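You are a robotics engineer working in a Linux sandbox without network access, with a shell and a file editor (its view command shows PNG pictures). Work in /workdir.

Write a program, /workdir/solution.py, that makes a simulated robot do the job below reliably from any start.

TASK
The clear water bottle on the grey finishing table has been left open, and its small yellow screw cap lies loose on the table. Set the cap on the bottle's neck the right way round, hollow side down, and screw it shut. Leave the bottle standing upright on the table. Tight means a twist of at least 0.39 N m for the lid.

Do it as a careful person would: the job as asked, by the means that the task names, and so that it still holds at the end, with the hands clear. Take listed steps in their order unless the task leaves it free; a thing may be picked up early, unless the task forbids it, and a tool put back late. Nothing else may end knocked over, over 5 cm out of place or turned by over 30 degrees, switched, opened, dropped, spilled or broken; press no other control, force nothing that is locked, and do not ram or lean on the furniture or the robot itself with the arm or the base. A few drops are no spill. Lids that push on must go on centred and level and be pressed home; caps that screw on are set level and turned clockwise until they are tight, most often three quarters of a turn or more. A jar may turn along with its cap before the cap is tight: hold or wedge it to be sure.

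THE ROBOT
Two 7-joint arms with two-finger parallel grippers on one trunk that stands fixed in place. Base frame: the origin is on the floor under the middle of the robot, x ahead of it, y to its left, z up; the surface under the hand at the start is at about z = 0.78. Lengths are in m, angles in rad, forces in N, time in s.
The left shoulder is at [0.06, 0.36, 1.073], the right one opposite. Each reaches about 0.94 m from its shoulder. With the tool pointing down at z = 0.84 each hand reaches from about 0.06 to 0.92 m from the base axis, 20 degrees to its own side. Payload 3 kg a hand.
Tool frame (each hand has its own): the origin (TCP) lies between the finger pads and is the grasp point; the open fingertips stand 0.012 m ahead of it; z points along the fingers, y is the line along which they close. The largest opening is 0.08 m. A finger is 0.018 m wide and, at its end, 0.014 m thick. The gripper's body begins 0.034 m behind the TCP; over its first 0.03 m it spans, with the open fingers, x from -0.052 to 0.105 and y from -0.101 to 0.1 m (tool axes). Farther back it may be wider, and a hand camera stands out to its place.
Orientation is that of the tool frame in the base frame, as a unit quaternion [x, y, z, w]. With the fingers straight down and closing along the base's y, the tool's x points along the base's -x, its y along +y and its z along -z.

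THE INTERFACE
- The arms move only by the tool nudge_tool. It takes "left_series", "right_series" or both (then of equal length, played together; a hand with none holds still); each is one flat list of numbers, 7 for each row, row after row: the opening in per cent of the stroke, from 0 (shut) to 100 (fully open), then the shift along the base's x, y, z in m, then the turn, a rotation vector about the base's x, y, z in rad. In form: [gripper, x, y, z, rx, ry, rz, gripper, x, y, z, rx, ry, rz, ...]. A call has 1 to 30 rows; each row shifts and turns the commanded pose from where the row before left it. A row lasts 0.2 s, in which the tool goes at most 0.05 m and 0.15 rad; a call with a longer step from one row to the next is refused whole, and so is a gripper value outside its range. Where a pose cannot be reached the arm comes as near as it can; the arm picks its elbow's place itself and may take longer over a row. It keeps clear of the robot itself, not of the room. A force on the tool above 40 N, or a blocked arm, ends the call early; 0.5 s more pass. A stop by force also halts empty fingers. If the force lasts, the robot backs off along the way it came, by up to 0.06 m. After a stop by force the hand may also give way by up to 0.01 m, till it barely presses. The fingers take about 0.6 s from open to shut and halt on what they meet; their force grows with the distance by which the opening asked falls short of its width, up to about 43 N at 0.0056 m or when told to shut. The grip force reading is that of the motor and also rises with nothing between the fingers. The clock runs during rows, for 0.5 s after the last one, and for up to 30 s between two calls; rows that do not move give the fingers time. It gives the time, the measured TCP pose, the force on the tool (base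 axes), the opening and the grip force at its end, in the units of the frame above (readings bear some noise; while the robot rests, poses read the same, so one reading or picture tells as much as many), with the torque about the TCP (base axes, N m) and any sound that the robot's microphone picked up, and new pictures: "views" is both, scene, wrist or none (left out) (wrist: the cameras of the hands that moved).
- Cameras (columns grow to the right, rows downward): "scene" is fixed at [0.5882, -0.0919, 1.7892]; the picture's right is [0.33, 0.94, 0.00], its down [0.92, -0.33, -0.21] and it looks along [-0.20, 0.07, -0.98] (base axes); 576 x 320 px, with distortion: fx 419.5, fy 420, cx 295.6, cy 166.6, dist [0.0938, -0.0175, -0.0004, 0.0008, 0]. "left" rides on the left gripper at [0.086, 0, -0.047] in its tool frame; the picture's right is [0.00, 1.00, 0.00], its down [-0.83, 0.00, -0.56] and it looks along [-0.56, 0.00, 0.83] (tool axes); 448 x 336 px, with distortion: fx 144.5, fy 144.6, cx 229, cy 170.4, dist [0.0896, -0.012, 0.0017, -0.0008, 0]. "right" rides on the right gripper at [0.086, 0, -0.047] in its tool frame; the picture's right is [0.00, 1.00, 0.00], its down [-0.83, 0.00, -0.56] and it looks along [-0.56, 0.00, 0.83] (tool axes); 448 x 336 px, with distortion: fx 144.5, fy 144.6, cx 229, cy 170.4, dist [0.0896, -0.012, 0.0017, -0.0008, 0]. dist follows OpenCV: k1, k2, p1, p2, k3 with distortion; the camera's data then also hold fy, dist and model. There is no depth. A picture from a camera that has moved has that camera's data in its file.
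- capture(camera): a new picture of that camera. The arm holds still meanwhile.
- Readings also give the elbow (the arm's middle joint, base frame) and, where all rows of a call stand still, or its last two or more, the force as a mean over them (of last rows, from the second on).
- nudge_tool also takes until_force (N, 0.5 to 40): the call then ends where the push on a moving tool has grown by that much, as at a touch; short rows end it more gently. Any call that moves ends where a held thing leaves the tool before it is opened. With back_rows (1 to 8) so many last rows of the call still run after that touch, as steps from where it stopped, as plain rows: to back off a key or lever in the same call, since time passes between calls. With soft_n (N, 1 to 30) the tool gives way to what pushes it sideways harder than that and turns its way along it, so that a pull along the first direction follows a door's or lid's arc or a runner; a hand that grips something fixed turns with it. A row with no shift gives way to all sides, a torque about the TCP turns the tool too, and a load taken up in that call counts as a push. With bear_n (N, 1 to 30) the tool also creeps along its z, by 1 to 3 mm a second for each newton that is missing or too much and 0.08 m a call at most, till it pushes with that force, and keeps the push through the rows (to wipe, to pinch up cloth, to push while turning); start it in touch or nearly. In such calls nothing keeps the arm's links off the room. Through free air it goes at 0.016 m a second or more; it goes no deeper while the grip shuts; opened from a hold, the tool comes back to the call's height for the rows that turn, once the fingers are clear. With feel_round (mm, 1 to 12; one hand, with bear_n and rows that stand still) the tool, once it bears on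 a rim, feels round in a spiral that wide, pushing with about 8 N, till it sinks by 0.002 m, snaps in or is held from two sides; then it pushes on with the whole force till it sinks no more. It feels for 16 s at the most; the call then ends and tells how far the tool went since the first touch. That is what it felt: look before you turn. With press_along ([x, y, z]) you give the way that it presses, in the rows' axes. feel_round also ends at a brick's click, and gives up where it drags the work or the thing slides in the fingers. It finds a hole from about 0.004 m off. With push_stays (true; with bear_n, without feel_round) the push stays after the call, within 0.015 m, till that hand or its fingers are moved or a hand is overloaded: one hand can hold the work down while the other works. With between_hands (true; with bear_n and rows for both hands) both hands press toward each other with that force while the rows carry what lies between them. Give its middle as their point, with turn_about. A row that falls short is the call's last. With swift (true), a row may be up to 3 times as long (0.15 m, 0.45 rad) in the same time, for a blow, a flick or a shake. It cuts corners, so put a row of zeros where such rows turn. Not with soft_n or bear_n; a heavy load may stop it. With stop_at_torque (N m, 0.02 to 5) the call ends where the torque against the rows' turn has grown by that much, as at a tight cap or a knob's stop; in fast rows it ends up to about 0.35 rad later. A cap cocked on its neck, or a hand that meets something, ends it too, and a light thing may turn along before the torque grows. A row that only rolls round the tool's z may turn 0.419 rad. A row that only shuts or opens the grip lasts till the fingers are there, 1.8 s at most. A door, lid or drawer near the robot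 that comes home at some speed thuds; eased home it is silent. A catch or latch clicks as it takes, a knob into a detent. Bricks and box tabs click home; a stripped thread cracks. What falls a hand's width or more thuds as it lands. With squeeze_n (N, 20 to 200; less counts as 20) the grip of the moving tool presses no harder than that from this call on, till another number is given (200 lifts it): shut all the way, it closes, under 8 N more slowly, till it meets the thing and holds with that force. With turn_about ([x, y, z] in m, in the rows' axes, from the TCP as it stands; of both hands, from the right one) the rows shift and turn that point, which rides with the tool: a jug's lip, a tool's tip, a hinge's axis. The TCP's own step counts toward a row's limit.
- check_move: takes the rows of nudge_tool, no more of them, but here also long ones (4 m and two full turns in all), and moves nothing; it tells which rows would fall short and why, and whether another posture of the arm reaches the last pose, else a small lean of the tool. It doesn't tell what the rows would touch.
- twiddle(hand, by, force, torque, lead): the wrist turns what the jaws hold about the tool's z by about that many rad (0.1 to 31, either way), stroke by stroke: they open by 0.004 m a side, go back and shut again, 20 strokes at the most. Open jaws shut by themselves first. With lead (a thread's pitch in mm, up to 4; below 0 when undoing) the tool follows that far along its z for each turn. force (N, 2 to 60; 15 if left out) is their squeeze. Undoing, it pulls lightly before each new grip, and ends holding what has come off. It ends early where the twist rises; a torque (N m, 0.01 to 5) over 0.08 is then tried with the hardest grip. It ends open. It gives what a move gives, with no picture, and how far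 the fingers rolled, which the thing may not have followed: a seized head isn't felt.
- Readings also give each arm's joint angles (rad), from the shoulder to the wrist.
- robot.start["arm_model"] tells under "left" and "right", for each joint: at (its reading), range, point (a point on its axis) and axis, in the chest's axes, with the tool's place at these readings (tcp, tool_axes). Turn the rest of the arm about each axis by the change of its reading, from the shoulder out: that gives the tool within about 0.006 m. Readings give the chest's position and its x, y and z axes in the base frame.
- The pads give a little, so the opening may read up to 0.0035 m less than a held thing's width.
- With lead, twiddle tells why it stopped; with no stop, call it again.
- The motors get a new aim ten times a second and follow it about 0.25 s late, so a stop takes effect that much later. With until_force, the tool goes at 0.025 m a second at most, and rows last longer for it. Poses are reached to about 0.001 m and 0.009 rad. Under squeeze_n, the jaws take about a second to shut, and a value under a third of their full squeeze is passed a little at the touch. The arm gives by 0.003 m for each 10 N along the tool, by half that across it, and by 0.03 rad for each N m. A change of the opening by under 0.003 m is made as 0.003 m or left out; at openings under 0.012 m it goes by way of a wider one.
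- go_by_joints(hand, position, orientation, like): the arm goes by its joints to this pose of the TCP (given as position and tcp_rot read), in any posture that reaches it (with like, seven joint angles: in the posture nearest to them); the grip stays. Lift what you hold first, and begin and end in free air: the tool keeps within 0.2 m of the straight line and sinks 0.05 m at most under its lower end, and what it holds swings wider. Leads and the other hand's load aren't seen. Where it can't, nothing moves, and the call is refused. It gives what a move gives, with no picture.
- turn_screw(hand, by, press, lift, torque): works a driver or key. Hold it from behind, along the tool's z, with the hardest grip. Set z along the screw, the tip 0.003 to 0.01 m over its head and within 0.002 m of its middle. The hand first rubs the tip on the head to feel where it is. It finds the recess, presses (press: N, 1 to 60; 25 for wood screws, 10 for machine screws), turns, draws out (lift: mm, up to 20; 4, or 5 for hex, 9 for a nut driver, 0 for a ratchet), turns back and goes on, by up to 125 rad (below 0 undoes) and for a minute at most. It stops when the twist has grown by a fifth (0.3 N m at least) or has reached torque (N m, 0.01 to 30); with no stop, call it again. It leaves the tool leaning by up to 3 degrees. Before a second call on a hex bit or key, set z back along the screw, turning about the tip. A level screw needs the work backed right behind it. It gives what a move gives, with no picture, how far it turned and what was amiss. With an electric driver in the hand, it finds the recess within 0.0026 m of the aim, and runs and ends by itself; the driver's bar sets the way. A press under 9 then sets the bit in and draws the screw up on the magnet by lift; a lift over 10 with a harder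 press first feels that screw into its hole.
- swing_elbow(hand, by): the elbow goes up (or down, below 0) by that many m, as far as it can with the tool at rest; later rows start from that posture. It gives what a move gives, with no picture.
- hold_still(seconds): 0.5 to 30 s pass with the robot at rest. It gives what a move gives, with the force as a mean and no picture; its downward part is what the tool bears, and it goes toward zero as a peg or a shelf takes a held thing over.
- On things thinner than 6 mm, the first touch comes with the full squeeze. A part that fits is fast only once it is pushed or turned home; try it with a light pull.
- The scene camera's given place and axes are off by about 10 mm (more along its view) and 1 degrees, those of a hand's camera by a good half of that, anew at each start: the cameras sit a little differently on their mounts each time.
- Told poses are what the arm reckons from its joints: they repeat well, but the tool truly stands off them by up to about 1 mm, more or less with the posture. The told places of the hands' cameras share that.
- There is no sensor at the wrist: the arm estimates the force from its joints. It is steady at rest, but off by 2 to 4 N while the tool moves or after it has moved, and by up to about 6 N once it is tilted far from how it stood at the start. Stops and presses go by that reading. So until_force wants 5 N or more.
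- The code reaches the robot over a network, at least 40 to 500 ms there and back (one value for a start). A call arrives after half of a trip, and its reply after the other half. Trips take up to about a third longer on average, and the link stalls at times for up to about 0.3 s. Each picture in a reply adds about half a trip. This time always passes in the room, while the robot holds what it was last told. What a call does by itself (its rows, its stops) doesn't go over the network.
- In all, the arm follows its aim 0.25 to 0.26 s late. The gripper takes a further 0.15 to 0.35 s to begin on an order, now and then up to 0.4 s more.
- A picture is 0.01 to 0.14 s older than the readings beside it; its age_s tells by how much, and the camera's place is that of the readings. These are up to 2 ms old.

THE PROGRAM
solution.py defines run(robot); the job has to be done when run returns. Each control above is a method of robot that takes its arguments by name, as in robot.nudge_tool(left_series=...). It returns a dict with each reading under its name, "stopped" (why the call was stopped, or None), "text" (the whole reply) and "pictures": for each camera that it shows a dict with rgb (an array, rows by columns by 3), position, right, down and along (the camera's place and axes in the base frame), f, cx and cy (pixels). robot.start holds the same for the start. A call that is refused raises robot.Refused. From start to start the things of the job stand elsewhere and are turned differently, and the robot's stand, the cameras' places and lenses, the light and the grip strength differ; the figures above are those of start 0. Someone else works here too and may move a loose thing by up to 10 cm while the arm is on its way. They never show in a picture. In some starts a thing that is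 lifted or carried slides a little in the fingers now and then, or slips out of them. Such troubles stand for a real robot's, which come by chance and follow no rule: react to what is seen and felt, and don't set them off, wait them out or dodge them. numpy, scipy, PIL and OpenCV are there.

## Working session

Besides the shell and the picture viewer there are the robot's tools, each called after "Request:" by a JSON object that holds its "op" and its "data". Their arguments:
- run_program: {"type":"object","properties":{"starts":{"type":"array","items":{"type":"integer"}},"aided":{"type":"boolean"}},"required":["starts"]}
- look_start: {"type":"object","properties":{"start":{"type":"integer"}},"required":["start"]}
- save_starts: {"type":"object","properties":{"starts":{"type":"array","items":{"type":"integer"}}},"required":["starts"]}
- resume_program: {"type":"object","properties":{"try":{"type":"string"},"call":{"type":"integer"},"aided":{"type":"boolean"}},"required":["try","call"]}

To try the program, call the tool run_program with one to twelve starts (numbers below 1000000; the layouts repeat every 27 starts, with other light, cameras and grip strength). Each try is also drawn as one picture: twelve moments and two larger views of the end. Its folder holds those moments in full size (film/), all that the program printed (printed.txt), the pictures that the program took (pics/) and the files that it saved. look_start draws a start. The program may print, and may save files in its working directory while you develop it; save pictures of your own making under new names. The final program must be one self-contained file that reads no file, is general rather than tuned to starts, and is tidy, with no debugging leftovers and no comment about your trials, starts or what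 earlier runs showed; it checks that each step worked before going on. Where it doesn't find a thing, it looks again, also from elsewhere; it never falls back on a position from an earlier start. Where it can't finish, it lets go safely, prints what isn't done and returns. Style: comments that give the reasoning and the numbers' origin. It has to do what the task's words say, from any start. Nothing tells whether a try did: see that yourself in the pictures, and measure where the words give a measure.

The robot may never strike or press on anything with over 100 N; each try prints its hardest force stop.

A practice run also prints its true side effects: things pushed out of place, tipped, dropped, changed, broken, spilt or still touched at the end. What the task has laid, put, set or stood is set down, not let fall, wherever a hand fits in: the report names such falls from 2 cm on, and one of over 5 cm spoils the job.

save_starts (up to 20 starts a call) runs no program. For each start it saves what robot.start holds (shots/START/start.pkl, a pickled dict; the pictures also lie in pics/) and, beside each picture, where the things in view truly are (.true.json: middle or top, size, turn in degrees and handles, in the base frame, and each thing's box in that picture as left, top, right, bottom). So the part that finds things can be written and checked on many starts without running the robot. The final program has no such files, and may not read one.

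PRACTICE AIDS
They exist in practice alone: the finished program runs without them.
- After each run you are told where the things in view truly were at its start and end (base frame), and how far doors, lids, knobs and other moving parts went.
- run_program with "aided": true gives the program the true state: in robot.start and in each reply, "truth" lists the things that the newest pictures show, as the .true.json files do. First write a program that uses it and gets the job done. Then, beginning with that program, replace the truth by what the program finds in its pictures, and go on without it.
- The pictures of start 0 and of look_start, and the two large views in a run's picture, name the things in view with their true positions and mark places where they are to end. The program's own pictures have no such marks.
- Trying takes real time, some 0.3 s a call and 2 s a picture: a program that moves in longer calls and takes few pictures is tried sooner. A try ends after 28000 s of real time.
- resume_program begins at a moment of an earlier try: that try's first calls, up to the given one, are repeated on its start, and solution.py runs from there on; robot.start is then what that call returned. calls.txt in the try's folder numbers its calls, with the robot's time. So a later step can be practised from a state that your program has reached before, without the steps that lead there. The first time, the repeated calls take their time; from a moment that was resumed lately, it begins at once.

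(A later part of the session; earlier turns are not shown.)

```bash
cd /workdir && sed -n 1,620p solution.py
```

```text
"""Screw the loose yellow cap onto the clear water bottle.

1. Both hand cameras survey the table for the bottle, the cap, the purple flask and low clutter.
2. Each hand camera's true seat on its mount is fitted from views of the yellow ring on the bottle's neck.
3. One hand picks the cap up, hooks it over the neck at a tilt, levels it and feels that it has sunk on.
4. One hand holds the bottle from the side while the other turns the cap until the measured twist is enough.

The next step is always chosen from the present state, so the program looks and plans again when a thing has slipped or
been moved. A cap that lies hollow side up is turned over from hand to hand; one on its side is pushed over. If reach
demands it, the bottle or the flask is lifted aside and later put back.

The file runs from the bottom layer up: sizes, seeing, measuring, arm geometry, planning, moving, the job.
Units are m, rad, N and s, in the base frame unless said otherwise.
"""
import collections
import contextlib
import copy
import itertools

import cv2
import numpy as np
from scipy import ndimage
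from scipy.optimize import least_squares
from scipy.spatial.transform import Rotation

HANDS = ("left", "right")
OTHER = {"left": "right", "right": "left"}
UP = np.array([0.0, 0.0, 1.0])

# From the task and the robot's description.
TIGHT = 0.39  # N m
TABLE = 0.78
OPEN = 0.08
CAMERA = np.array([0.086, 0, -0.047])  # in the tool frame

# Measured sizes of the things. There is no depth, so known heights are what turns pixels into places.
CAP_R, CAP_H = 0.0148, 0.0125
BOTTLE_R, BOTTLE_H = 0.0375, 0.258
RING_R, RING_Z = 0.015, TABLE + 0.2445  # the seal ring on the neck, the only coloured part of the bottle
SEATED_Z = TABLE + BOTTLE_H  # the cap's middle when it rests on the thread: it sinks on by half its height
LEAD = 0.0035 / (2 * np.pi)  # the thread's 3.5 mm pitch, per rad
FLASK_R, FLASK_H = 0.038, 0.252
# The flask as (height, radius): rings that lie safely inside it, and its true outline.
FLASK_PROFILE = ((0.01, 0.030), (0.05, 0.031), (0.10, 0.028), (0.16, 0.034), (0.21, 0.020), (0.245, 0.019))
FLASK_OUTLINE = ((0.003, 0.031), (0.02, 0.035), (0.05, 0.0345), (0.135, 0.036), (0.152, 0.037), (0.17, 0.036),
                 (0.225, 0.022), (0.245, 0.0215), (0.252, 0.019))
SHEET = np.array([0.21, 0.297])  # A4
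CLUTTER_H = 0.06  # the paper stack's height; whatever else covers the table is taken to be as high
# For keeping clear of them, the things are nested upright cylinders: (radius, z of the top).
SHAPES = {"bottle": ((BOTTLE_R, TABLE + 0.195), (0.028, TABLE + 0.222), (0.018, TABLE + 0.265)),
          "flask": ((FLASK_R + 0.002, TABLE + 0.19), (0.033, TABLE + 0.212), (0.025, TABLE + FLASK_H)),
          "cap": ((CAP_R, TABLE + CAP_H),)}
# Bottle and flask are carried by their tops, so that they hang upright: the grip's height and the width there.
CARRY_Z = {"bottle": TABLE + 0.25, "flask": TABLE + 0.24}
CARRY_WIDTH = {"bottle": 0.028, "flask": 0.0455}

# Handling.
TOUCH = 6  # N; just over the 5 N that the force estimate needs
CAP_SQUEEZE = 25  # N; near the least that can be asked, so that the thin cap stays round
CAP_OPEN = 0.056  # 13 mm of air on either side of the cap
HOVER = 0.022  # the cap's start above its seat; tilted, it then clears the neck by 12 mm
LIFT = 0.03  # more than the fingers overlap a carried top: what slides out drops the last few mm and is not dragged
LEEWAY = 0.04  # how far a moved thing may stay from its place: the task's 5 cm, less 1 cm for errors
TRAVEL_Z = TABLE + 0.33  # the fingertips pass 6 cm above the bottle
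# Least and comfortable gap between the arm and the room; the least covers the arm model's 6 mm and the survey's 1 cm.
CLEAR, ROOMY = 0.02, 0.05
SLACK = 0.15  # rad kept from the joints' limits, where the arm stops following its rows

# Where the hands look from, as (x, y towards their own side, z, lean). The first two cover the middle of the table;
# the others, used while something is missing, see the far side, the flanks and behind tall things.
SURVEY_PLACES = ((0.42, 0.21, 1.22, 0), (0.66, 0.21, 1.2, 0), (0.76, 0.17, 1.2, 0.6), (0.6, 0.45, 1.22, 0.6),
                 (0.5, 0.16, 1.28, 0.6))
# Views of the ring for fitting a camera's mount, as (back, aside, roll) of the tool. Rolling tells the mount's errors
# from the ring's place; distance and side tell the camera's shift from its turn.
SIGHTINGS = ((0.1, 0, 0), (0.1, 0, 1), (0.01, -0.04, 1), (0.01, 0.07, 0.4), (0, 0, 0), (0.01, -0.04, -0.4),
             (0.01, 0.06, -1), (0.1, 0, -1))

# A ground plan that covers the arms' reach; a cell is about one pixel of a survey picture.
CELL = 0.002
GRID_X, GRID_Y = np.arange(0.15, 1.10, CELL), np.arange(-0.65, 0.80, CELL)


def unit(v):
    return v / np.linalg.norm(v, axis=-1, keepdims=True)


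def at(xy, z):
    return np.array([xy[0], xy[1], z], float)


def turn(rotvec):
    return Rotation.from_rotvec(rotvec).as_matrix()


def turn_between(a, b):
    """The rotation vector that takes the axes a to the axes b."""
    return Rotation.from_matrix(b @ np.swapaxes(a, -1, -2)).as_rotvec()


# ---------------------------------------------------------------------------------------------------------------------
# Seeing: where things are, to about a centimetre

Found = collections.namedtuple("Found", "xy score")


class View:
    """A picture with its camera's geometry and the colour measures that pick the things out."""

    def __init__(self, camera, picture):
        self.camera = camera
        self.told_place = np.array(picture["position"], float)
        self.told_axes = Rotation.from_matrix(np.array([picture[k] for k in ("right", "down", "along")]).T).as_matrix()
        self.focal = np.array([picture["f"], picture.get("fy", picture["f"])], float)
        self.middle = np.array([picture["cx"], picture["cy"]], float)
        self.dist = np.array(picture.get("dist", np.zeros(5)), float)
        self.finger_row = int(self.middle[1] + 0.33 * self.focal[1])  # below it, a hand camera sees its own fingers
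        self.correct(np.zeros(6))
        rgb = np.asarray(picture["rgb"], np.float32)[..., :3]
        self.size = np.array(rgb.shape[1::-1])
        self.glare = rgb.min(2) > 249
        # The bright, nearly grey pixels are mostly table: they give the camera's colour cast.
        top = rgb.max(2)
        grey = (top - rgb.min(2) < 0.25 * top) & (top >= np.percentile(top, 60)) & (top < 250)
        cast = np.median(rgb[grey], axis=0) if grey.any() else np.ones(3, np.float32)
        self.rgb = rgb * (cast.mean() / cast)
        r, g, b = np.moveaxis(self.rgb, 2, 0)
        self.yellow = np.minimum(r, g) - b
        # Colours are judged as shares of the brightness; the 15 keeps the grain in dark parts from counting.
        self.level = self.rgb.max(2) + 15
        self.purple = (np.minimum(r, b) - g > 0.08 * self.level) & (b - g > 0.2 * self.level)
        self.violet = 100 * (b - g) / self.level

    def correct(self, mount):
        """Apply the camera's offset on its mount: a shift and a rotation vector in its own axes."""
        self.place = self.told_place + self.told_axes @ mount[:3]
        self.axes = self.told_axes @ turn(mount[3:])

    def project(self, points):
        """The pixels of points, by OpenCV's lens model; points behind the camera land far outside the picture."""
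        c = (points - self.place) @ self.axes
        depth = np.maximum(c[..., 2], 1e-3)
        x, y = c[..., 0] / depth, c[..., 1] / depth
        r2 = np.minimum(x * x + y * y, 5.0)  # beyond the picture's corners the polynomial would fold back
        k1, k2, p1, p2, k3 = self.dist
        radial = 1 + r2 * (k1 + r2 * (k2 + r2 * k3))
        u = x * radial + 2 * p1 * x * y + p2 * (r2 + 2 * x * x)
        v = y * radial + 2 * p2 * x * y + p1 * (r2 + 2 * y * y)
        uv = np.stack([u, v], -1) * self.focal + self.middle
        return np.where(c[..., 2:] > 1e-3, uv, -1e4)

    def on_plane(self, uv, z):
        """Where a pixel's ray comes down to the height z."""
        matrix = np.array([[self.focal[0], 0, self.middle[0]], [0, self.focal[1], self.middle[1]], [0, 0, 1]])
        x, y = cv2.undistortPoints(np.array(uv, float).reshape(1, 1, 2), matrix, self.dist).ravel()
        ray = self.axes @ [x, y, 1]
        return self.place + ray * (z - self.place[2]) / min(ray[2], -1e-6)

    def shows(self, uv, border=0):
        return np.all((uv >= border) & (uv <= self.size - 1 - border), axis=-1)

    @staticmethod
    def sample(image, uv):
        """The image's values at fractional pixels, 0 outside it."""
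        uv = np.clip(uv, -1e4, 1e4).astype(np.float32)
        flat = uv if uv.ndim == 3 else uv.reshape(1, -1, 2)
        return cv2.remap(image.astype(np.float32), flat, None, cv2.INTER_LINEAR).reshape(uv.shape[:-1])

    def grid_pixels(self, z, step=1):
        """The pixels of the ground plan's cells, lifted to the height z."""
        x, y = np.meshgrid(GRID_X[::step], GRID_Y[::step], indexing="ij")
        return self.project(np.stack([x, y, np.full_like(x, z)], -1))


def circle(centre, radius, count=48, axis=UP):
    a = unit(np.cross(axis, [1.0, 0, 0] if abs(axis[0]) < 0.9 else [0, 1.0, 0]))
    angle = np.arange(count)[:, None] * 2 * np.pi / count
    return centre + radius * (np.cos(angle) * a + np.sin(angle) * np.cross(axis, a))


def rims(middle, axis=UP, grown=0):
    """Points on both rims of a cap; their hull in a picture is its outline."""
    return np.vstack([circle(middle + s * (CAP_H / 2 + grown) * axis, CAP_R + grown, 120, axis) for s in (-1, 1)])


def band(inner, outer, cell=CELL):
    """A filter kernel that averages between two radii."""
    n = int(np.ceil(outer / cell))
    r = cell * np.hypot(*np.mgrid[-n:n + 1, -n:n + 1])
    kernel = ((r >= inner) & (r <= outer)).astype(np.float32)
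    return kernel / kernel.sum()


def peaks(score, least, count=4, step=1):
    """The highest places of a score on the ground plan, at least 4 cm apart, as (xy, score)."""
    score, found = score.copy(), []
    while len(found) < count and score.max() > least:
        i, j = np.unravel_index(score.argmax(), score.shape)
        found.append((np.array([GRID_X[i * step], GRID_Y[j * step]]), float(score[i, j])))
        n = int(0.04 / (CELL * step))
        score[max(i - n, 0):i + n + 1, max(j - n, 0):j + n + 1] = -np.inf
    return found


def pooled(views, spot):
    """The place on which the findings of spot(view) agree best.

    A look-alike at another height lands somewhere else in each view and gathers little. Cameras that are not yet
    calibrated agree to about 15 mm. The scene camera counts less: it is far away and is never calibrated.
    """
    findings = [(xy, score * (0.3 if view.camera == "scene" else 1)) for view in views for xy, score in spot(view)]
    best = Found(None, 0)
    for here, _ in findings:
        places, scores = (np.array(a) for a in zip(*(f for f in findings if np.linalg.norm(f[0] - here) < 0.03)))
        middle = np.average(places, axis=0, weights=scores ** 2)
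        score = np.sum(scores / (1 + np.sum((places - middle) ** 2, 1) / 0.015 ** 2))
        best = max(best, Found(middle, score), key=lambda found: found.score)
    return best


def spot_caps(view, z=TABLE + CAP_H / 2):
    """Solid yellow patches of the size that a cap with its middle at z would have, scored by their contrast."""
    tint, found = view.yellow / view.level, []
    for least in (0.3, 0.19, 0.11):  # from full yellow down to yellow that strong light has washed out
        _, labels, stats, middles = cv2.connectedComponentsWithStats((tint > least).astype(np.uint8))
        areas = stats[:, cv2.CC_STAT_AREA]
        for k in 1 + np.flatnonzero(areas[1:] >= 6):
            place = view.on_plane(middles[k], z)
            if not (GRID_X[0] < place[0] < GRID_X[-1] and GRID_Y[0] < place[1] < GRID_Y[-1]) \
                    or any(np.linalg.norm(place[:2] - xy) < 0.02 for xy, _ in found):
                continue
            outline = view.project(rims(place))
            expected = cv2.contourArea(cv2.convexHull(outline.astype(np.float32)))
            hull = cv2.convexHull(np.argwhere(labels == k).astype(np.float32))
            # Blur swells small patches. Filling its hull is what tells a cap from the bottle's ring.
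            if 0.6 < areas[k] / max(expected, 1) < 1.8 and areas[k] > 0.85 * cv2.contourArea(hull) \
                    and view.shows(outline).all():
                around = view.sample(tint, view.project(circle(place, 2.2 * CAP_R)))
                contrast = np.percentile(tint[labels == k], 75) - 2 * np.median(np.abs(around))
                if contrast > 0.1:
                    found.append((place[:2], float(contrast)))
    return found


def spot_rings(view):
    """Places at the ring's height that are yellow at its radius, but neither inside nor outside it."""
    uv = view.grid_pixels(RING_Z)
    tint = view.sample(np.clip(view.yellow / view.level, 0, 0.4), uv)
    on = cv2.filter2D(tint, -1, band(RING_R - 0.003, RING_R + 0.002))
    inside = cv2.filter2D(tint, -1, band(0, RING_R - 0.008))
    outside = cv2.filter2D(tint, -1, band(RING_R + 0.007, RING_R + 0.014))
    return peaks(np.where(view.shows(uv, 4), on - 0.7 * inside - 1.5 * outside, 0), 0.025)


def spot_flask(views):
    """Where an upright flask would be purple at all its heights in the most views, or None."""
    step, votes = 2, 0
    for view in views:
        hits = [cv2.filter2D(view.sample(view.purple, view.grid_pixels(TABLE + h, step)), -1,
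                             band(0.6 * r, r, CELL * step)) for h, r in FLASK_PROFILE]
        votes = votes + np.mean(hits, axis=0) ** 2 * (0.3 if view.camera == "scene" else 1)
    found = peaks(cv2.GaussianBlur(votes, (0, 0), 1), 0.25, 1, step)  # 0.25 is half a flask in one view
    return found[0][0] if found else None


def outside_sheet(offsets, yaw):
    """How far points lie outside an A4 sheet that is turned by yaw, given their offsets from its middle."""
    return np.max(np.abs(offsets @ turn(yaw * UP)[:2, :2]) - SHEET / 2, axis=-1)


def spot_stack(views):
    """The paper stack's top as (xy, yaw), or None: an A4 outline across which the views grow brighter inwards."""
    slopes = seen = 0
    for view in views:
        uv = view.grid_pixels(TABLE + CLUTTER_H)
        inside = view.shows(uv, 6) & (uv[..., 1] < view.finger_row)
        slope = np.array(np.gradient(cv2.GaussianBlur(view.sample(np.log(view.rgb.mean(2) + 10), uv), (0, 0), 1.5)))
        # White on grey is a faint edge, so every slope above the grain (0.6 % a cell) counts alike.
        slopes, seen = slopes + inside * slope / (np.hypot(*slope) + 0.006), seen + inside
    # By Gauss's theorem, the inflow summed over a sheet is the inward slope summed round its edge.
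    inflow = -sum(np.gradient(slopes[k] / np.maximum(seen, 2), axis=k) for k in (0, 1))
    offsets = CELL * np.moveaxis(np.mgrid[-95:96, -95:96], 0, -1)  # covers a sheet's diagonal
    stack, least = None, 0.33  # a third of a perfect outline
< truncated lines 283-343 >
...= (lumps > 0) & (np.bincount(lumps.ravel())[lumps] >= 0.075 ** 2 / CELL ** 2)
    # The stack hides and shades the table around it, so its own outline replaces the lump there.
    stack = spot_stack(views)
    if stack:
        outside = outside_sheet(np.stack([x, y], -1) - stack[0], stack[1])
        clutter = (clutter & (outside > 0.08)) | (outside < 0.008)
    return clutter, outline | clutter


# ---------------------------------------------------------------------------------------------------------------------
# Measuring: outlines fitted in a close view, to about a millimetre

Fit = collections.namedtuple("Fit", "values support")


def fit_outline(view, image, shape, guess, doubt, towards=None, ridge=False, reach=6):
    """Fit the outline of the convex set of points shape(values) to the edge of a bright patch in the image.

    guess and doubt are the values' prior and its spread. With towards, only the half of the outline that faces that
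    way is used; with ridge, the outline is a thin bright line. The search begins reach pixels to either side.
    The fit's support is the share of the outline that ends within a pixel of a clear edge.
    """
    angles = np.linspace(-np.pi, np.pi, 48, endpoint=False)
    if towards is not None:
        ends = view.project(shape(guess).mean(0) + np.array([0 * towards, 0.002 * towards]))
        angles = np.arctan2(*(ends[1] - ends[0])[::-1]) + np.linspace(-1.8, 1.8, 36)
    normals = np.stack([np.cos(angles), np.sin(angles)], -1)

    def outline(values):
        uv = view.project(shape(values))
        return uv[(uv @ normals.T).argmax(0)]

    values, doubt = np.array(guess, float), np.array(doubt, float)
    for span in (reach, reach, max(reach / 2, 4), 4, 3, 3, 3):
        points, across = outline(values), np.arange(-span, span + 0.1, 0.5)
        profiles = view.sample(image, points[:, None] + normals[:, None] * across[:, None])
        if ridge:
            signal = profiles - np.maximum(profiles[:, :1], profiles[:, -1:])
            strength = signal.max(1)
        else:
            signal = -np.gradient(profiles, axis=1)
            strength = profiles[:, :3].mean(1) - profiles[:, -3:].mean(1)
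        signal = np.clip(signal, 0, None) ** 2 + 1e-9
        offsets = signal @ across / signal.sum(1)
        slopes = np.stack([np.sum((outline(values + 0.05 * step) - points) * normals, 1) / 0.05
                           for step in np.diag(doubt)], 1)
        # Least squares in units of doubt, with edges good to half a pixel; weak and stray edges count less.
        trust = np.clip(strength / max(np.median(strength), 5), 0, 1) * view.shows(points, span)
        change = np.zeros(len(values))
        for scale in span, span / 3, span / 6:
            weights = (trust / (1 + ((offsets - slopes @ change) / scale) ** 2) / 0.5) ** 2
            change = np.linalg.solve(slopes.T * weights @ slopes + np.eye(len(values)),
                                     slopes.T * weights @ offsets - (values - guess) / doubt)
        values = values + change * doubt
    return Fit(values, np.mean((strength > 8) & (np.abs(offsets) < 0.9) & view.shows(points, 2)))


def best_near(findings, xy, reach):
    close = [(score, place) for place, score in findings if np.linalg.norm(place - xy) < reach]
    return max(close, key=lambda f: f[0])[1] if close else None


def measure_ring(view, near, reach=0.03, size_error=0.002):
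    """The open bottle's axis from the near half of its ring (the far half is seen through the neck), or None."""
    rough = best_near(spot_rings(view), near, reach)
    if rough is None:
        return None
    for pixels in 4, 8:
        fit = fit_outline(view, view.yellow, lambda v: circle(at(v, RING_Z), v[2], 120), [*rough, RING_R],
                          [0.01, 0.01, 0.001], unit(at(view.place[:2] - rough, 0)), ridge=True, reach=pixels)
        if fit.support > 0.6 and abs(fit.values[2] - RING_R) < size_error:
            return fit.values[:2]
    return None


def measure_cap(view, near, z=TABLE + CAP_H / 2, reach=0.03):
    """The place of a level cap with its middle at z, or None. On the neck, its lower outline merges with the ring."""
    sideways = view.place[2] < z + 0.04  # rays that graze the cap's height give no first guess
    rough = near if sideways else best_near(spot_caps(view, z), near, reach)
    if rough is None:
        return None
    fit = fit_outline(view, view.yellow, lambda v: rims(at(v, z), grown=v[2]), [*rough, 0], [0.01, 0.01, 0.0005],
                      towards=UP if z > RING_Z else None, reach=10 if sideways else 6)
    return fit.values[:2] if fit.support > 0.6 and abs(fit.values[2]) < 0.0015 else None


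def measure_standing_cap(view, near, z):
    """(x, y, heading of its axis) of a cap that stands or leans on its side on the height z, or None."""
    def shape(v):
        height = CAP_R * np.cos(v[3]) + CAP_H / 2 * abs(np.sin(v[3]))
        return rims(at(v, z + height), turn(v[2] * UP) @ [np.cos(v[3]), 0, np.sin(v[3])], v[4])

    fit = max((fit_outline(view, 100 * view.yellow / view.level, shape, [*near, yaw, 0, 0],
                           [0.01, 0.01, 0.3, 0.1, 0.0005], reach=16)
               for yaw in np.radians(range(0, 180, 30))), key=lambda fit: fit.support)
    return fit.values[:3] if fit.support > 0.75 and abs(fit.values[3]) < 0.8 and abs(fit.values[4]) < 0.0015 else None


def measure_flask(view, near, reach=0.03):
    """The flask's axis, or None. Little support is asked, since the fingers and the picture's edge cut into it."""
    def shape(v):
        return np.vstack([circle(at(v, TABLE + height), radius + v[2], 72) for height, radius in FLASK_OUTLINE])

    rough = near if reach < 0.05 else spot_flask([view])
    if rough is None:
        return None
    fit = fit_outline(view, view.violet, shape, [*rough, 0], [0.02, 0.02, 0.001], reach=16)
    return fit.values[:2] if fit.support > 0.3 and np.linalg.norm(fit.values[:2] - near) < reach else None


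def measure_held_cap(view, tcp, axes, middle, lean):
    """How the cap is off its expected seat in the fingers, as (aside, along its axis, tilt), or None.

    These are the three ways in which it can move between two flat pads.
    """
    frame = turn([0, -lean, 0])

    def shape(v):
        return rims(tcp + axes @ (middle + frame @ v[:3]), axes @ turn([0, v[3], 0]) @ frame[:, 2], v[4])

    fit = fit_outline(view, view.yellow, shape, np.zeros(5), [0.003, 0.001, 0.006, 0.1, 0.0005], reach=14)
    return fit.values[[0, 2, 3]] if fit.support > 0.5 else None


def hollow_side_up(view, middle):
    """Whether a lying cap shows its inside: the closed top is evenly lit, while the inner wall shades the hollow."""
    face = np.vstack([circle(middle + CAP_H / 2 * UP, k * 0.16 * CAP_R, 6 * k) for k in range(1, 6)])
    yellow = view.sample(np.clip(view.yellow, 0, None), view.project(face))
    face = face[yellow >= 0.5 * np.percentile(yellow, 75)]  # leave out what something else covers
    shade = view.sample(view.rgb[..., :2].mean(2), view.project(face))
    # A soft shadow across the top is a plain slope and is divided out; grain leaves a few per cent.
    dark, light = np.percentile(shade / (face @ np.linalg.lstsq(face, shade, rcond=None)[0]), [15, 80])
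    return dark < 0.91 * light


def fit_mount(sightings):
    """Find the camera's offset on its mount that makes all (view, xy) sightings of the ring agree.

    Returns the offset, the ring's place and the worst miss in pixels. A sighting is good to 0.2 pixels; by the
    robot's description, a mount is off by roughly 8 mm and 8 mrad.
    """
    for view, _ in sightings:
        view.correct(np.zeros(6))
    pixels = [view.project(at(xy, RING_Z)) for view, xy in sightings]

    def misses(values):
        for view, _ in sightings:
            view.correct(values[:6])
        seen = [view.project(at(values[6:], RING_Z)) - uv for (view, _), uv in zip(sightings, pixels)]
        return np.r_[np.ravel(seen) / 0.2, values[:6] / 0.008]

    fit = least_squares(misses, np.r_[np.zeros(6), np.mean([xy for _, xy in sightings], 0)], x_scale=0.01)
    return fit.x[:6], fit.x[6:], 0.2 * np.abs(misses(fit.x)[:-6]).max()


# ---------------------------------------------------------------------------------------------------------------------
# Arm geometry. The robot keeps its arms clear of itself but not of the room, so the program chooses their postures.
# A posture q is seven joint angles; the methods take whole arrays of them.

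def spin(axis, angle):
    """Rotation matrices about one axis for an array of angles."""
    k = np.cross(np.eye(3), axis)
    angle = np.asarray(angle)[..., None, None]
    return np.eye(3) + np.sin(angle) * k + (1 - np.cos(angle)) * (k @ k)


def apply(matrix, v):
    return (matrix @ v[..., None])[..., 0]


def angle_about(axis, u, v):
    """The turn about the axis that takes u to v."""
    return np.arctan2(np.cross(u, v) @ axis, np.sum(u * v, -1) - (u @ axis) * (v @ axis))


def two_angles(first, second, u, v, sign):
    """The turns about two axes at right angles that take u to v; sign picks one of two answers, NaN means none."""
    a, b = v @ first, u @ second
    rest = np.sum(u * u, -1) - a * a - b * b
    via = a[..., None] * first + b[..., None] * second \
        + (sign * np.sqrt(np.where(rest > 0, rest, np.nan)))[..., None] * np.cross(first, second)
    return angle_about(first, via, v), angle_about(second, u, via)


def tool_axes(heading, lean, flipped=False):
    """A tool that leans from straight down towards the heading; its camera is below it, or above it if flipped."""
    axes = turn(UP * heading) @ turn([0, -lean, 0]) @ np.diag([-1.0, 1, -1])
    return axes @ np.diag([-1.0, -1, 1]) if flipped else axes


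def lean_of(axes):
    """The tool's angle from straight down: positive with the camera above it, negative with the camera below."""
    return np.arccos(np.clip(-axes[2, 2], -1, 1)) * np.sign(axes[2, 0])


class Arm:
    """An arm's kinematics from the robot's arm_model, and its bulk as a chain of balls."""

    def __init__(self, hand, start):
        model = start["arm_model"][hand]
        chest, origin = np.array(start["chest axes"]).T, np.array(start["chest position"])
        self.hand, self.side = hand, 1 if hand == "left" else -1
        self.rest = np.array(model["at"])
        self.low, self.high = np.array(model["range"]).T
        self.points = np.array(model["point"]) @ chest.T + origin
        self.axes = unit(np.array(model["axis"]) @ chest.T)
        self.tcp = chest @ model["tcp"] + origin
        self.tool = Rotation.from_matrix(chest @ np.array(model["tool_axes"]).T).as_matrix()
        self.shoulder = self.points[0]
        self.parked = None  # the posture in which it waits
        self.partner = None  # the other arm, parked, as an obstacle
        self.reserve = 0.0  # more slack at the joints' limits, added whenever the arm falls short
        self.failures = []  # paths that did not work; the planner then prefers others

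        # The balls are (link, middle, radius), sized to the housings of the upper arm, elbow, forearm and wrist.
        shoulder, upper, elbow, wrist = self.points[[0, 2, 3, 4]]
        back = self.axes[4] * np.sign(self.axes[4] @ (elbow - wrist))
        inner = -self.side * self.axes[5]
        balls = [(2, shoulder + f * (upper - shoulder), 0.07) for f in (0.4, 0.7, 1)]
        balls += [(3, elbow + s * self.axes[3], 0.062) for s in (-0.05, 0.05)]
        balls += [(4, wrist + a * back + b * inner, r) for a, b, r in (
            (0.384, 0, 0.062), (0.32, 0, 0.06), (0.26, 0, 0.058), (0.21, 0.02, 0.052), (0.16, 0.06, 0.042),
            (0.11, 0.075, 0.04), (0.06, 0.078, 0.044), (0, 0.078, 0.05), (0.14, 0.02, 0.035))]
        balls += [(5, wrist + b * inner, 0.052) for b in (0.03, -0.015)]
        motor = self.tcp - 0.207 * self.tool[:, 2]
        balls += [(5, (wrist + motor) / 2, 0.052), (5, motor - 0.005 * self.tool[:, 2], 0.05),
                  (5, motor + 0.04 * self.tool[:, 2], 0.048)]
        # The hand's balls, in the tool frame: flange, camera and bracket, then the gripper's body.
        self.hand_from = len(balls)
        hand_balls = [(0, 0, -0.125, 0.047), (0, 0.06, -0.125, 0.028), (0, -0.06, -0.125, 0.028),
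                      (-0.033, 0, -0.066, 0.02), (0.088, 0, -0.056, 0.023), (0.062, 0, -0.085, 0.016)]
        hand_balls += [(0, y, -0.069, 0.035) for y in (-0.07, -0.035, 0, 0.035, 0.07)]
        hand_balls += [(0, y, -0.051, 0.019) for y in (-0.087, 0.087)]
        balls += [(6, self.tcp + self.tool @ b[:3], b[3]) for b in hand_balls]
        self.ball_links = np.array([b[0] for b in balls])
        self.ball_middles = np.array([b[1] for b in balls])
        self.radii = np.array([b[2] for b in balls] + [0.016, 0.016, 0.011, 0.011])  # the last four are the fingers

    def links(self, q):
        """Each link's rotation and shift away from the posture in which the model is given."""
        rotation, shift, rotations, shifts = np.eye(3), np.zeros(3), [], []
        for i in range(7):
            joint = spin(self.axes[i], q[..., i] - self.rest[i])
            shift = shift + apply(rotation, self.points[i] - joint @ self.points[i])
            rotation = rotation @ joint
            rotations.append(rotation)
            shifts.append(shift)
        return np.stack(rotations, -3), np.stack(shifts, -2)

    def pose(self, q):
        rotations, shifts = self.links(q)
        return rotations[..., 6, :, :] @ self.tcp + shifts[..., 6, :], rotations[..., 6, :, :] @ self.tool

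    def balls(self, q, opening):
        """The middles of the balls, with the fingers at this opening."""
        rotations, shifts = self.links(q)
        fingers = [(0, s * (opening / 2 + out), z) for out, z in ((0.012, -0.019), (0.007, 0.002)) for s in (-1, 1)]
        middles = np.vstack([self.ball_middles, self.tcp + np.array(fingers) @ self.tool.T])
        links = np.r_[self.ball_links, [6] * 4]
        return apply(rotations[..., links, :, :], middles) + shifts[..., links, :]

    def obstacle(self, q, opening):
        """(middles, radii) of all that the arm fills in these postures."""
        middles = self.balls(q, opening).reshape(-1, 3)
        return middles, np.resize(self.radii, len(middles))

    def apart(self, a, b):
        """The farthest that any part of the arm moves between two postures."""
        return np.linalg.norm(self.balls(a, OPEN) - self.balls(b, OPEN), axis=-1).max()

    def slack(self, q):
        """The angle left to the nearest limit. The elbow is straight at 0.47, so its limit is put at 0.55."""
        return np.minimum(np.minimum(q - self.low, self.high - q).min(-1), q[..., 3] - 0.55) - self.reserve

    def postures(self, positions, orientations, roll=0):
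        """The postures that reach these poses and can still roll that far, each with the number of its pose.

        The last joint is stepped through its range. The rest then follows in closed form: the elbow from the distance
```

Request:
{"op": "run_program", "data": {"starts": [1000,1001,1002,1003,1004,1005,1006,1007,1008,1009,1010,1011]}}

```text
start 1000: the program ran to its end; ended at 464 s after 298 calls; force stops 0; side effects: water bottle/cap on the floor; picture: runs/041_start1000/film.png
truly, at the start (base frame, m): water bottle middle [0.683, -0.132, 0.909], turned 131.0 degrees; drink flask middle [0.605, -0.058, 0.906], turned -133.0 degrees
truly, at the end (base frame, m): water bottle middle [0.683, -0.132, 0.909], turned 131.0 degrees
Trouble: what was held has left the fingers.
Trouble: the cap is nowhere to be seen.
Trouble: the cap is nowhere to be seen.
Trouble: the cap is nowhere to be seen.
Trouble: the cap is nowhere to be seen.
Not done: the cap is not on the bottle.

start 1001: the program ran to its end; ended at 269 s after 158 calls; force stops 0; side effects: none; picture: runs/041_start1001/film.png
truly, at the start (base frame, m): water bottle middle [0.706, -0.144, 0.909], turned -81.0 degrees; drink flask middle [0.559, 0.011, 0.906], turned -179.0 degrees
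truly, at the end (base frame, m): water bottle middle [0.703, -0.142, 0.909], turned -83.0 degrees
Done: the bottle is screwed shut.

start 1002: the program ran to its end; ended at 230 s after 154 calls; force stops 0; side effects: none; picture: runs/041_start1002/film.png
truly, at the start (base frame, m): water bottle middle [0.674, -0.098, 0.909], turned 31.0 degrees; drink flask middle [0.553, 0.122, 0.906], turned -132.0 degrees
truly, at the end (base frame, m): water bottle middle [0.674, -0.096, 0.909], turned 31.0 degrees
Done: the bottle is screwed shut.

start 1003: the program ran to its end; ended at 260 s after 164 calls; force stops 0; side effects: none; picture: runs/041_start1003/film.png
truly, at the start (base frame, m): water bottle middle [0.741, 0.046, 0.909], turned -168.0 degrees; drink flask middle [0.503, -0.071, 0.906], turned -87.0 degrees
truly, at the end (base frame, m): water bottle middle [0.739, 0.045, 0.909], turned -169.0 degrees
Done: the bottle is screwed shut.

start 1004: the program ran to its end; ended at 227 s after 163 calls; force stops 0; side effects: none; picture: runs/041_start1004/film.png
truly, at the start (base frame, m): water bottle middle [0.573, 0.003, 0.909], turned 98.0 degrees; drink flask middle [0.422, -0.055, 0.906], turned -96.0 degrees
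truly, at the end (base frame, m): water bottle middle [0.572, 0.004, 0.909], turned 97.0 degrees
Done: the bottle is screwed shut.

start 1005: the program ran to its end; ended at 272 s after 185 calls; force stops 0; side effects: none; picture: runs/041_start1005/film.png
truly, at the start (base frame, m): water bottle middle [0.864, 0.055, 0.909], turned 18.0 degrees; drink flask middle [0.542, 0.326, 0.906], turned -139.0 degrees
truly, at the end (base frame, m): water bottle middle [0.863, 0.054, 0.909], turned 17.0 degrees; drink flask middle [0.542, 0.326, 0.906], turned -139.0 degrees
Done: the bottle is screwed shut.

start 1006: the program ran to its end; ended at 293 s after 170 calls; force stops 0; side effects: none; picture: runs/041_start1006/film.png
truly, at the start (base frame, m): water bottle middle [0.633, -0.305, 0.909], turned 91.0 degrees
truly, at the end (base frame, m): water bottle middle [0.632, -0.308, 0.909], turned 86.0 degrees; lid middle [0.632, -0.308, 1.035], turned -40.0 degrees
Done: the bottle is screwed shut.

start 1007: the program ran to its end; ended at 364 s after 186 calls; force stops 0; side effects: none; picture: runs/041_start1007/film.png
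truly, at the start (base frame, m): water bottle middle [0.582, 0.002, 0.909], turned -25.0 degrees; drink flask middle [0.668, 0.146, 0.906], turned -173.0 degrees
truly, at the end (base frame, m): water bottle middle [0.58, 0.003, 0.909], turned -25.0 degrees
Done: the bottle is screwed shut.

start 1008: the program ran to its end; ended at 281 s after 167 calls; force stops 0; side effects: none; picture: runs/041_start1008/film.png
truly, at the start (base frame, m): water bottle middle [0.707, -0.202, 0.909], turned 118.0 degrees; drink flask middle [0.688, 0.044, 0.906], turned -176.0 degrees
truly, at the end (base frame, m): water bottle middle [0.705, -0.201, 0.909], turned 114.0 degrees; lid middle [0.705, -0.201, 1.035], turned -46.0 degrees
Done: the bottle is screwed shut.

start 1009: the program ran to its end; ended at 251 s after 151 calls; force stops 0; side effects: none; picture: runs/041_start1009/film.png
truly, at the start (base frame, m): water bottle middle [0.673, -0.13, 0.909], turned -120.0 degrees; drink flask middle [0.597, 0.095, 0.906], turned -140.0 degrees
truly, at the end (base frame, m): water bottle middle [0.671, -0.13, 0.909], turned -124.0 degrees
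Done: the bottle is screwed shut.

start 1010: the program ran to its end; ended at 287 s after 172 calls; force stops 0; side effects: none; picture: runs/041_start1010/film.png
truly, at the start (base frame, m): water bottle middle [0.839, -0.155, 0.909], turned 2.0 degrees; drink flask middle [0.468, -0.202, 0.906], turned -94.0 degrees; statement stack middle [0.692, 0.144, 0.825], turned -90.0 degrees; lid middle [0.437, 0.071, 0.786], turned -94.0 degrees; statement stack middle [0.692, 0.144, 0.795], turned -94.0 degrees
truly, at the end (base frame, m): water bottle middle [0.804, -0.154, 0.909], turned 1.0 degrees
Done: the bottle is screwed shut.

start 1011: the program ran to its end; ended at 426 s after 259 calls; force stops 0; side effects: none; picture: runs/041_start1011/film.png
truly, at the start (base frame, m): water bottle middle [0.855, -0.043, 0.909], turned 91.0 degrees; drink flask middle [0.639, 0.233, 0.906], turned -141.0 degrees
truly, at the end (base frame, m): water bottle middle [0.825, -0.041, 0.909], turned 91.0 degrees
Trouble: what was held has left the fingers.
Done: the bottle is screwed shut.
```

View /workdir/runs/041_start1000/film.png

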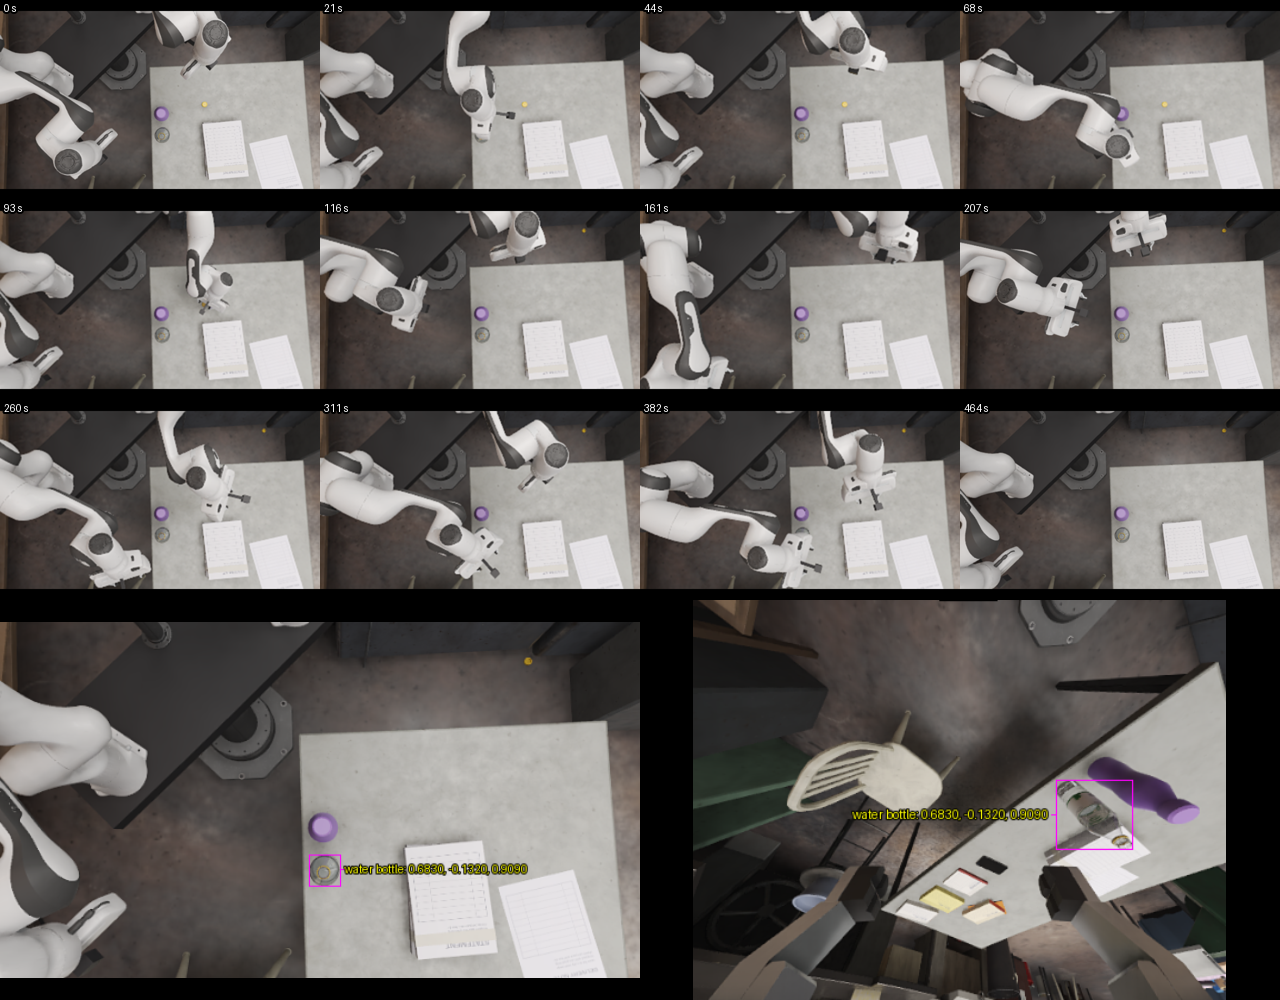

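```bash
cd /workdir/runs/041_start1000 && ls; cat printed.txt; ls pics | wc -l; cut -c1-220 calls.txt | sed -n 1,140p
```

```text
calls.txt
film
film.png
pics
printed.txt
solution.py
Trouble: what was held has left the fingers.
Trouble: the cap is nowhere to be seen.
Trouble: the cap is nowhere to be seen.
Trouble: the cap is nowhere to be seen.
Trouble: the cap is nowhere to be seen.
Not done: the cap is not on the bottle.
140
1 0.2 s capture
2 2.1 s go_by_joints
3 2.2 s capture
4 3.8 s go_by_joints
5 3.8 s capture
6 5.3 s go_by_joints
7 6.7 s go_by_joints
8 6.8 s capture
9 8.3 s go_by_joints
10 9.7 s go_by_joints
11 9.8 s capture
12 14.6 s go_by_joints
13 15.6 s nudge_tool
14 17.3 s go_by_joints
15 18.9 s go_by_joints
16 20.6 s go_by_joints
17 22.2 s go_by_joints
18 23.1 s nudge_tool
19 23.1 s capture
20 26.4 s nudge_tool
21 26.4 s capture
22 28.0 s nudge_tool
23 28.1 s capture
24 30.3 s nudge_tool
25 30.4 s capture
26 32.2 s nudge_tool
27 32.3 s capture
28 34.1 s nudge_tool
29 34.1 s capture
30 36.3 s nudge_tool
31 36.4 s capture
32 38.2 s nudge_tool
33 38.3 s capture
34 43.8 s go_by_joints
35 46.1 s go_by_joints
36 47.1 s nudge_tool
37 49.3 s go_by_joints
38 50.9 s go_by_joints
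39 52.5 s nudge_tool
40 52.6 s capture
41 55.7 s nudge_tool
42 55.8 s capture
43 57.4 s nudge_tool
44 57.5 s capture
45 59.8 s nudge_tool
46 59.9 s capture
47 61.7 s nudge_tool
48 61.8 s capture
49 63.5 s nudge_tool
50 63.6 s capture
51 65.8 s nudge_tool
52 65.9 s capture
53 67.6 s nudge_tool
54 67.7 s capture
55 73.1 s go_by_joints
56 74.5 s go_by_joints
57 76.7 s nudge_tool
58 78.2 s go_by_joints
59 79.7 s go_by_joints
60 81.4 s go_by_joints
61 83.0 s go_by_joints
62 83.1 s capture
63 86.2 s nudge_tool
64 86.3 s capture
65 89.1 s nudge_tool
66 90.1 s nudge_tool
67 90.9 s nudge_tool
68 93.4 s nudge_tool
69 95.6 s nudge_tool
70 96.4 s nudge_tool
71 97.2 s nudge_tool
72 98.2 s nudge_tool
73 101.0 s nudge_tool
74 102.0 s nudge_tool
75 103.7 s go_by_joints
76 105.3 s go_by_joints
77 107.0 s go_by_joints
78 108.0 s nudge_tool
79 109.4 s nudge_tool
80 109.5 s capture
81 111.2 s go_by_joints
82 112.8 s go_by_joints
83 112.8 s capture
84 114.4 s go_by_joints
85 114.5 s capture
86 116.0 s go_by_joints
87 117.6 s go_by_joints
88 117.7 s capture
89 119.2 s go_by_joints
90 120.5 s go_by_joints
91 120.6 s capture
92 125.1 s go_by_joints
93 126.7 s go_by_joints
94 128.3 s go_by_joints
95 130.0 s go_by_joints
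96 131.6 s go_by_joints
97 131.6 s capture
98 133.4 s go_by_joints
99 135.0 s go_by_joints
100 136.6 s go_by_joints
101 138.2 s go_by_joints
102 139.8 s go_by_joints
103 139.9 s capture
104 144.6 s go_by_joints
105 146.2 s go_by_joints
106 147.9 s go_by_joints
107 149.5 s go_by_joints
108 151.2 s go_by_joints
109 152.9 s go_by_joints
110 154.6 s go_by_joints
111 156.2 s go_by_joints
112 156.3 s capture
113 158.0 s go_by_joints
114 159.6 s go_by_joints
115 161.3 s go_by_joints
116 162.9 s go_by_joints
117 164.6 s go_by_joints
118 166.3 s go_by_joints
119 167.9 s go_by_joints
120 169.6 s go_by_joints
121 169.7 s capture
122 175.7 s go_by_joints
123 177.6 s go_by_joints
124 179.7 s go_by_joints
125 181.3 s go_by_joints
126 183.0 s go_by_joints
127 184.6 s go_by_joints
128 186.3 s go_by_joints
129 187.9 s go_by_joints
130 187.9 s capture
131 190.1 s go_by_joints
132 192.1 s go_by_joints
133 194.1 s go_by_joints
134 195.8 s go_by_joints
135 197.4 s go_by_joints
136 199.1 s go_by_joints
137 200.8 s go_by_joints
138 202.3 s go_by_joints
139 202.4 s capture
140 207.0 s capture
```

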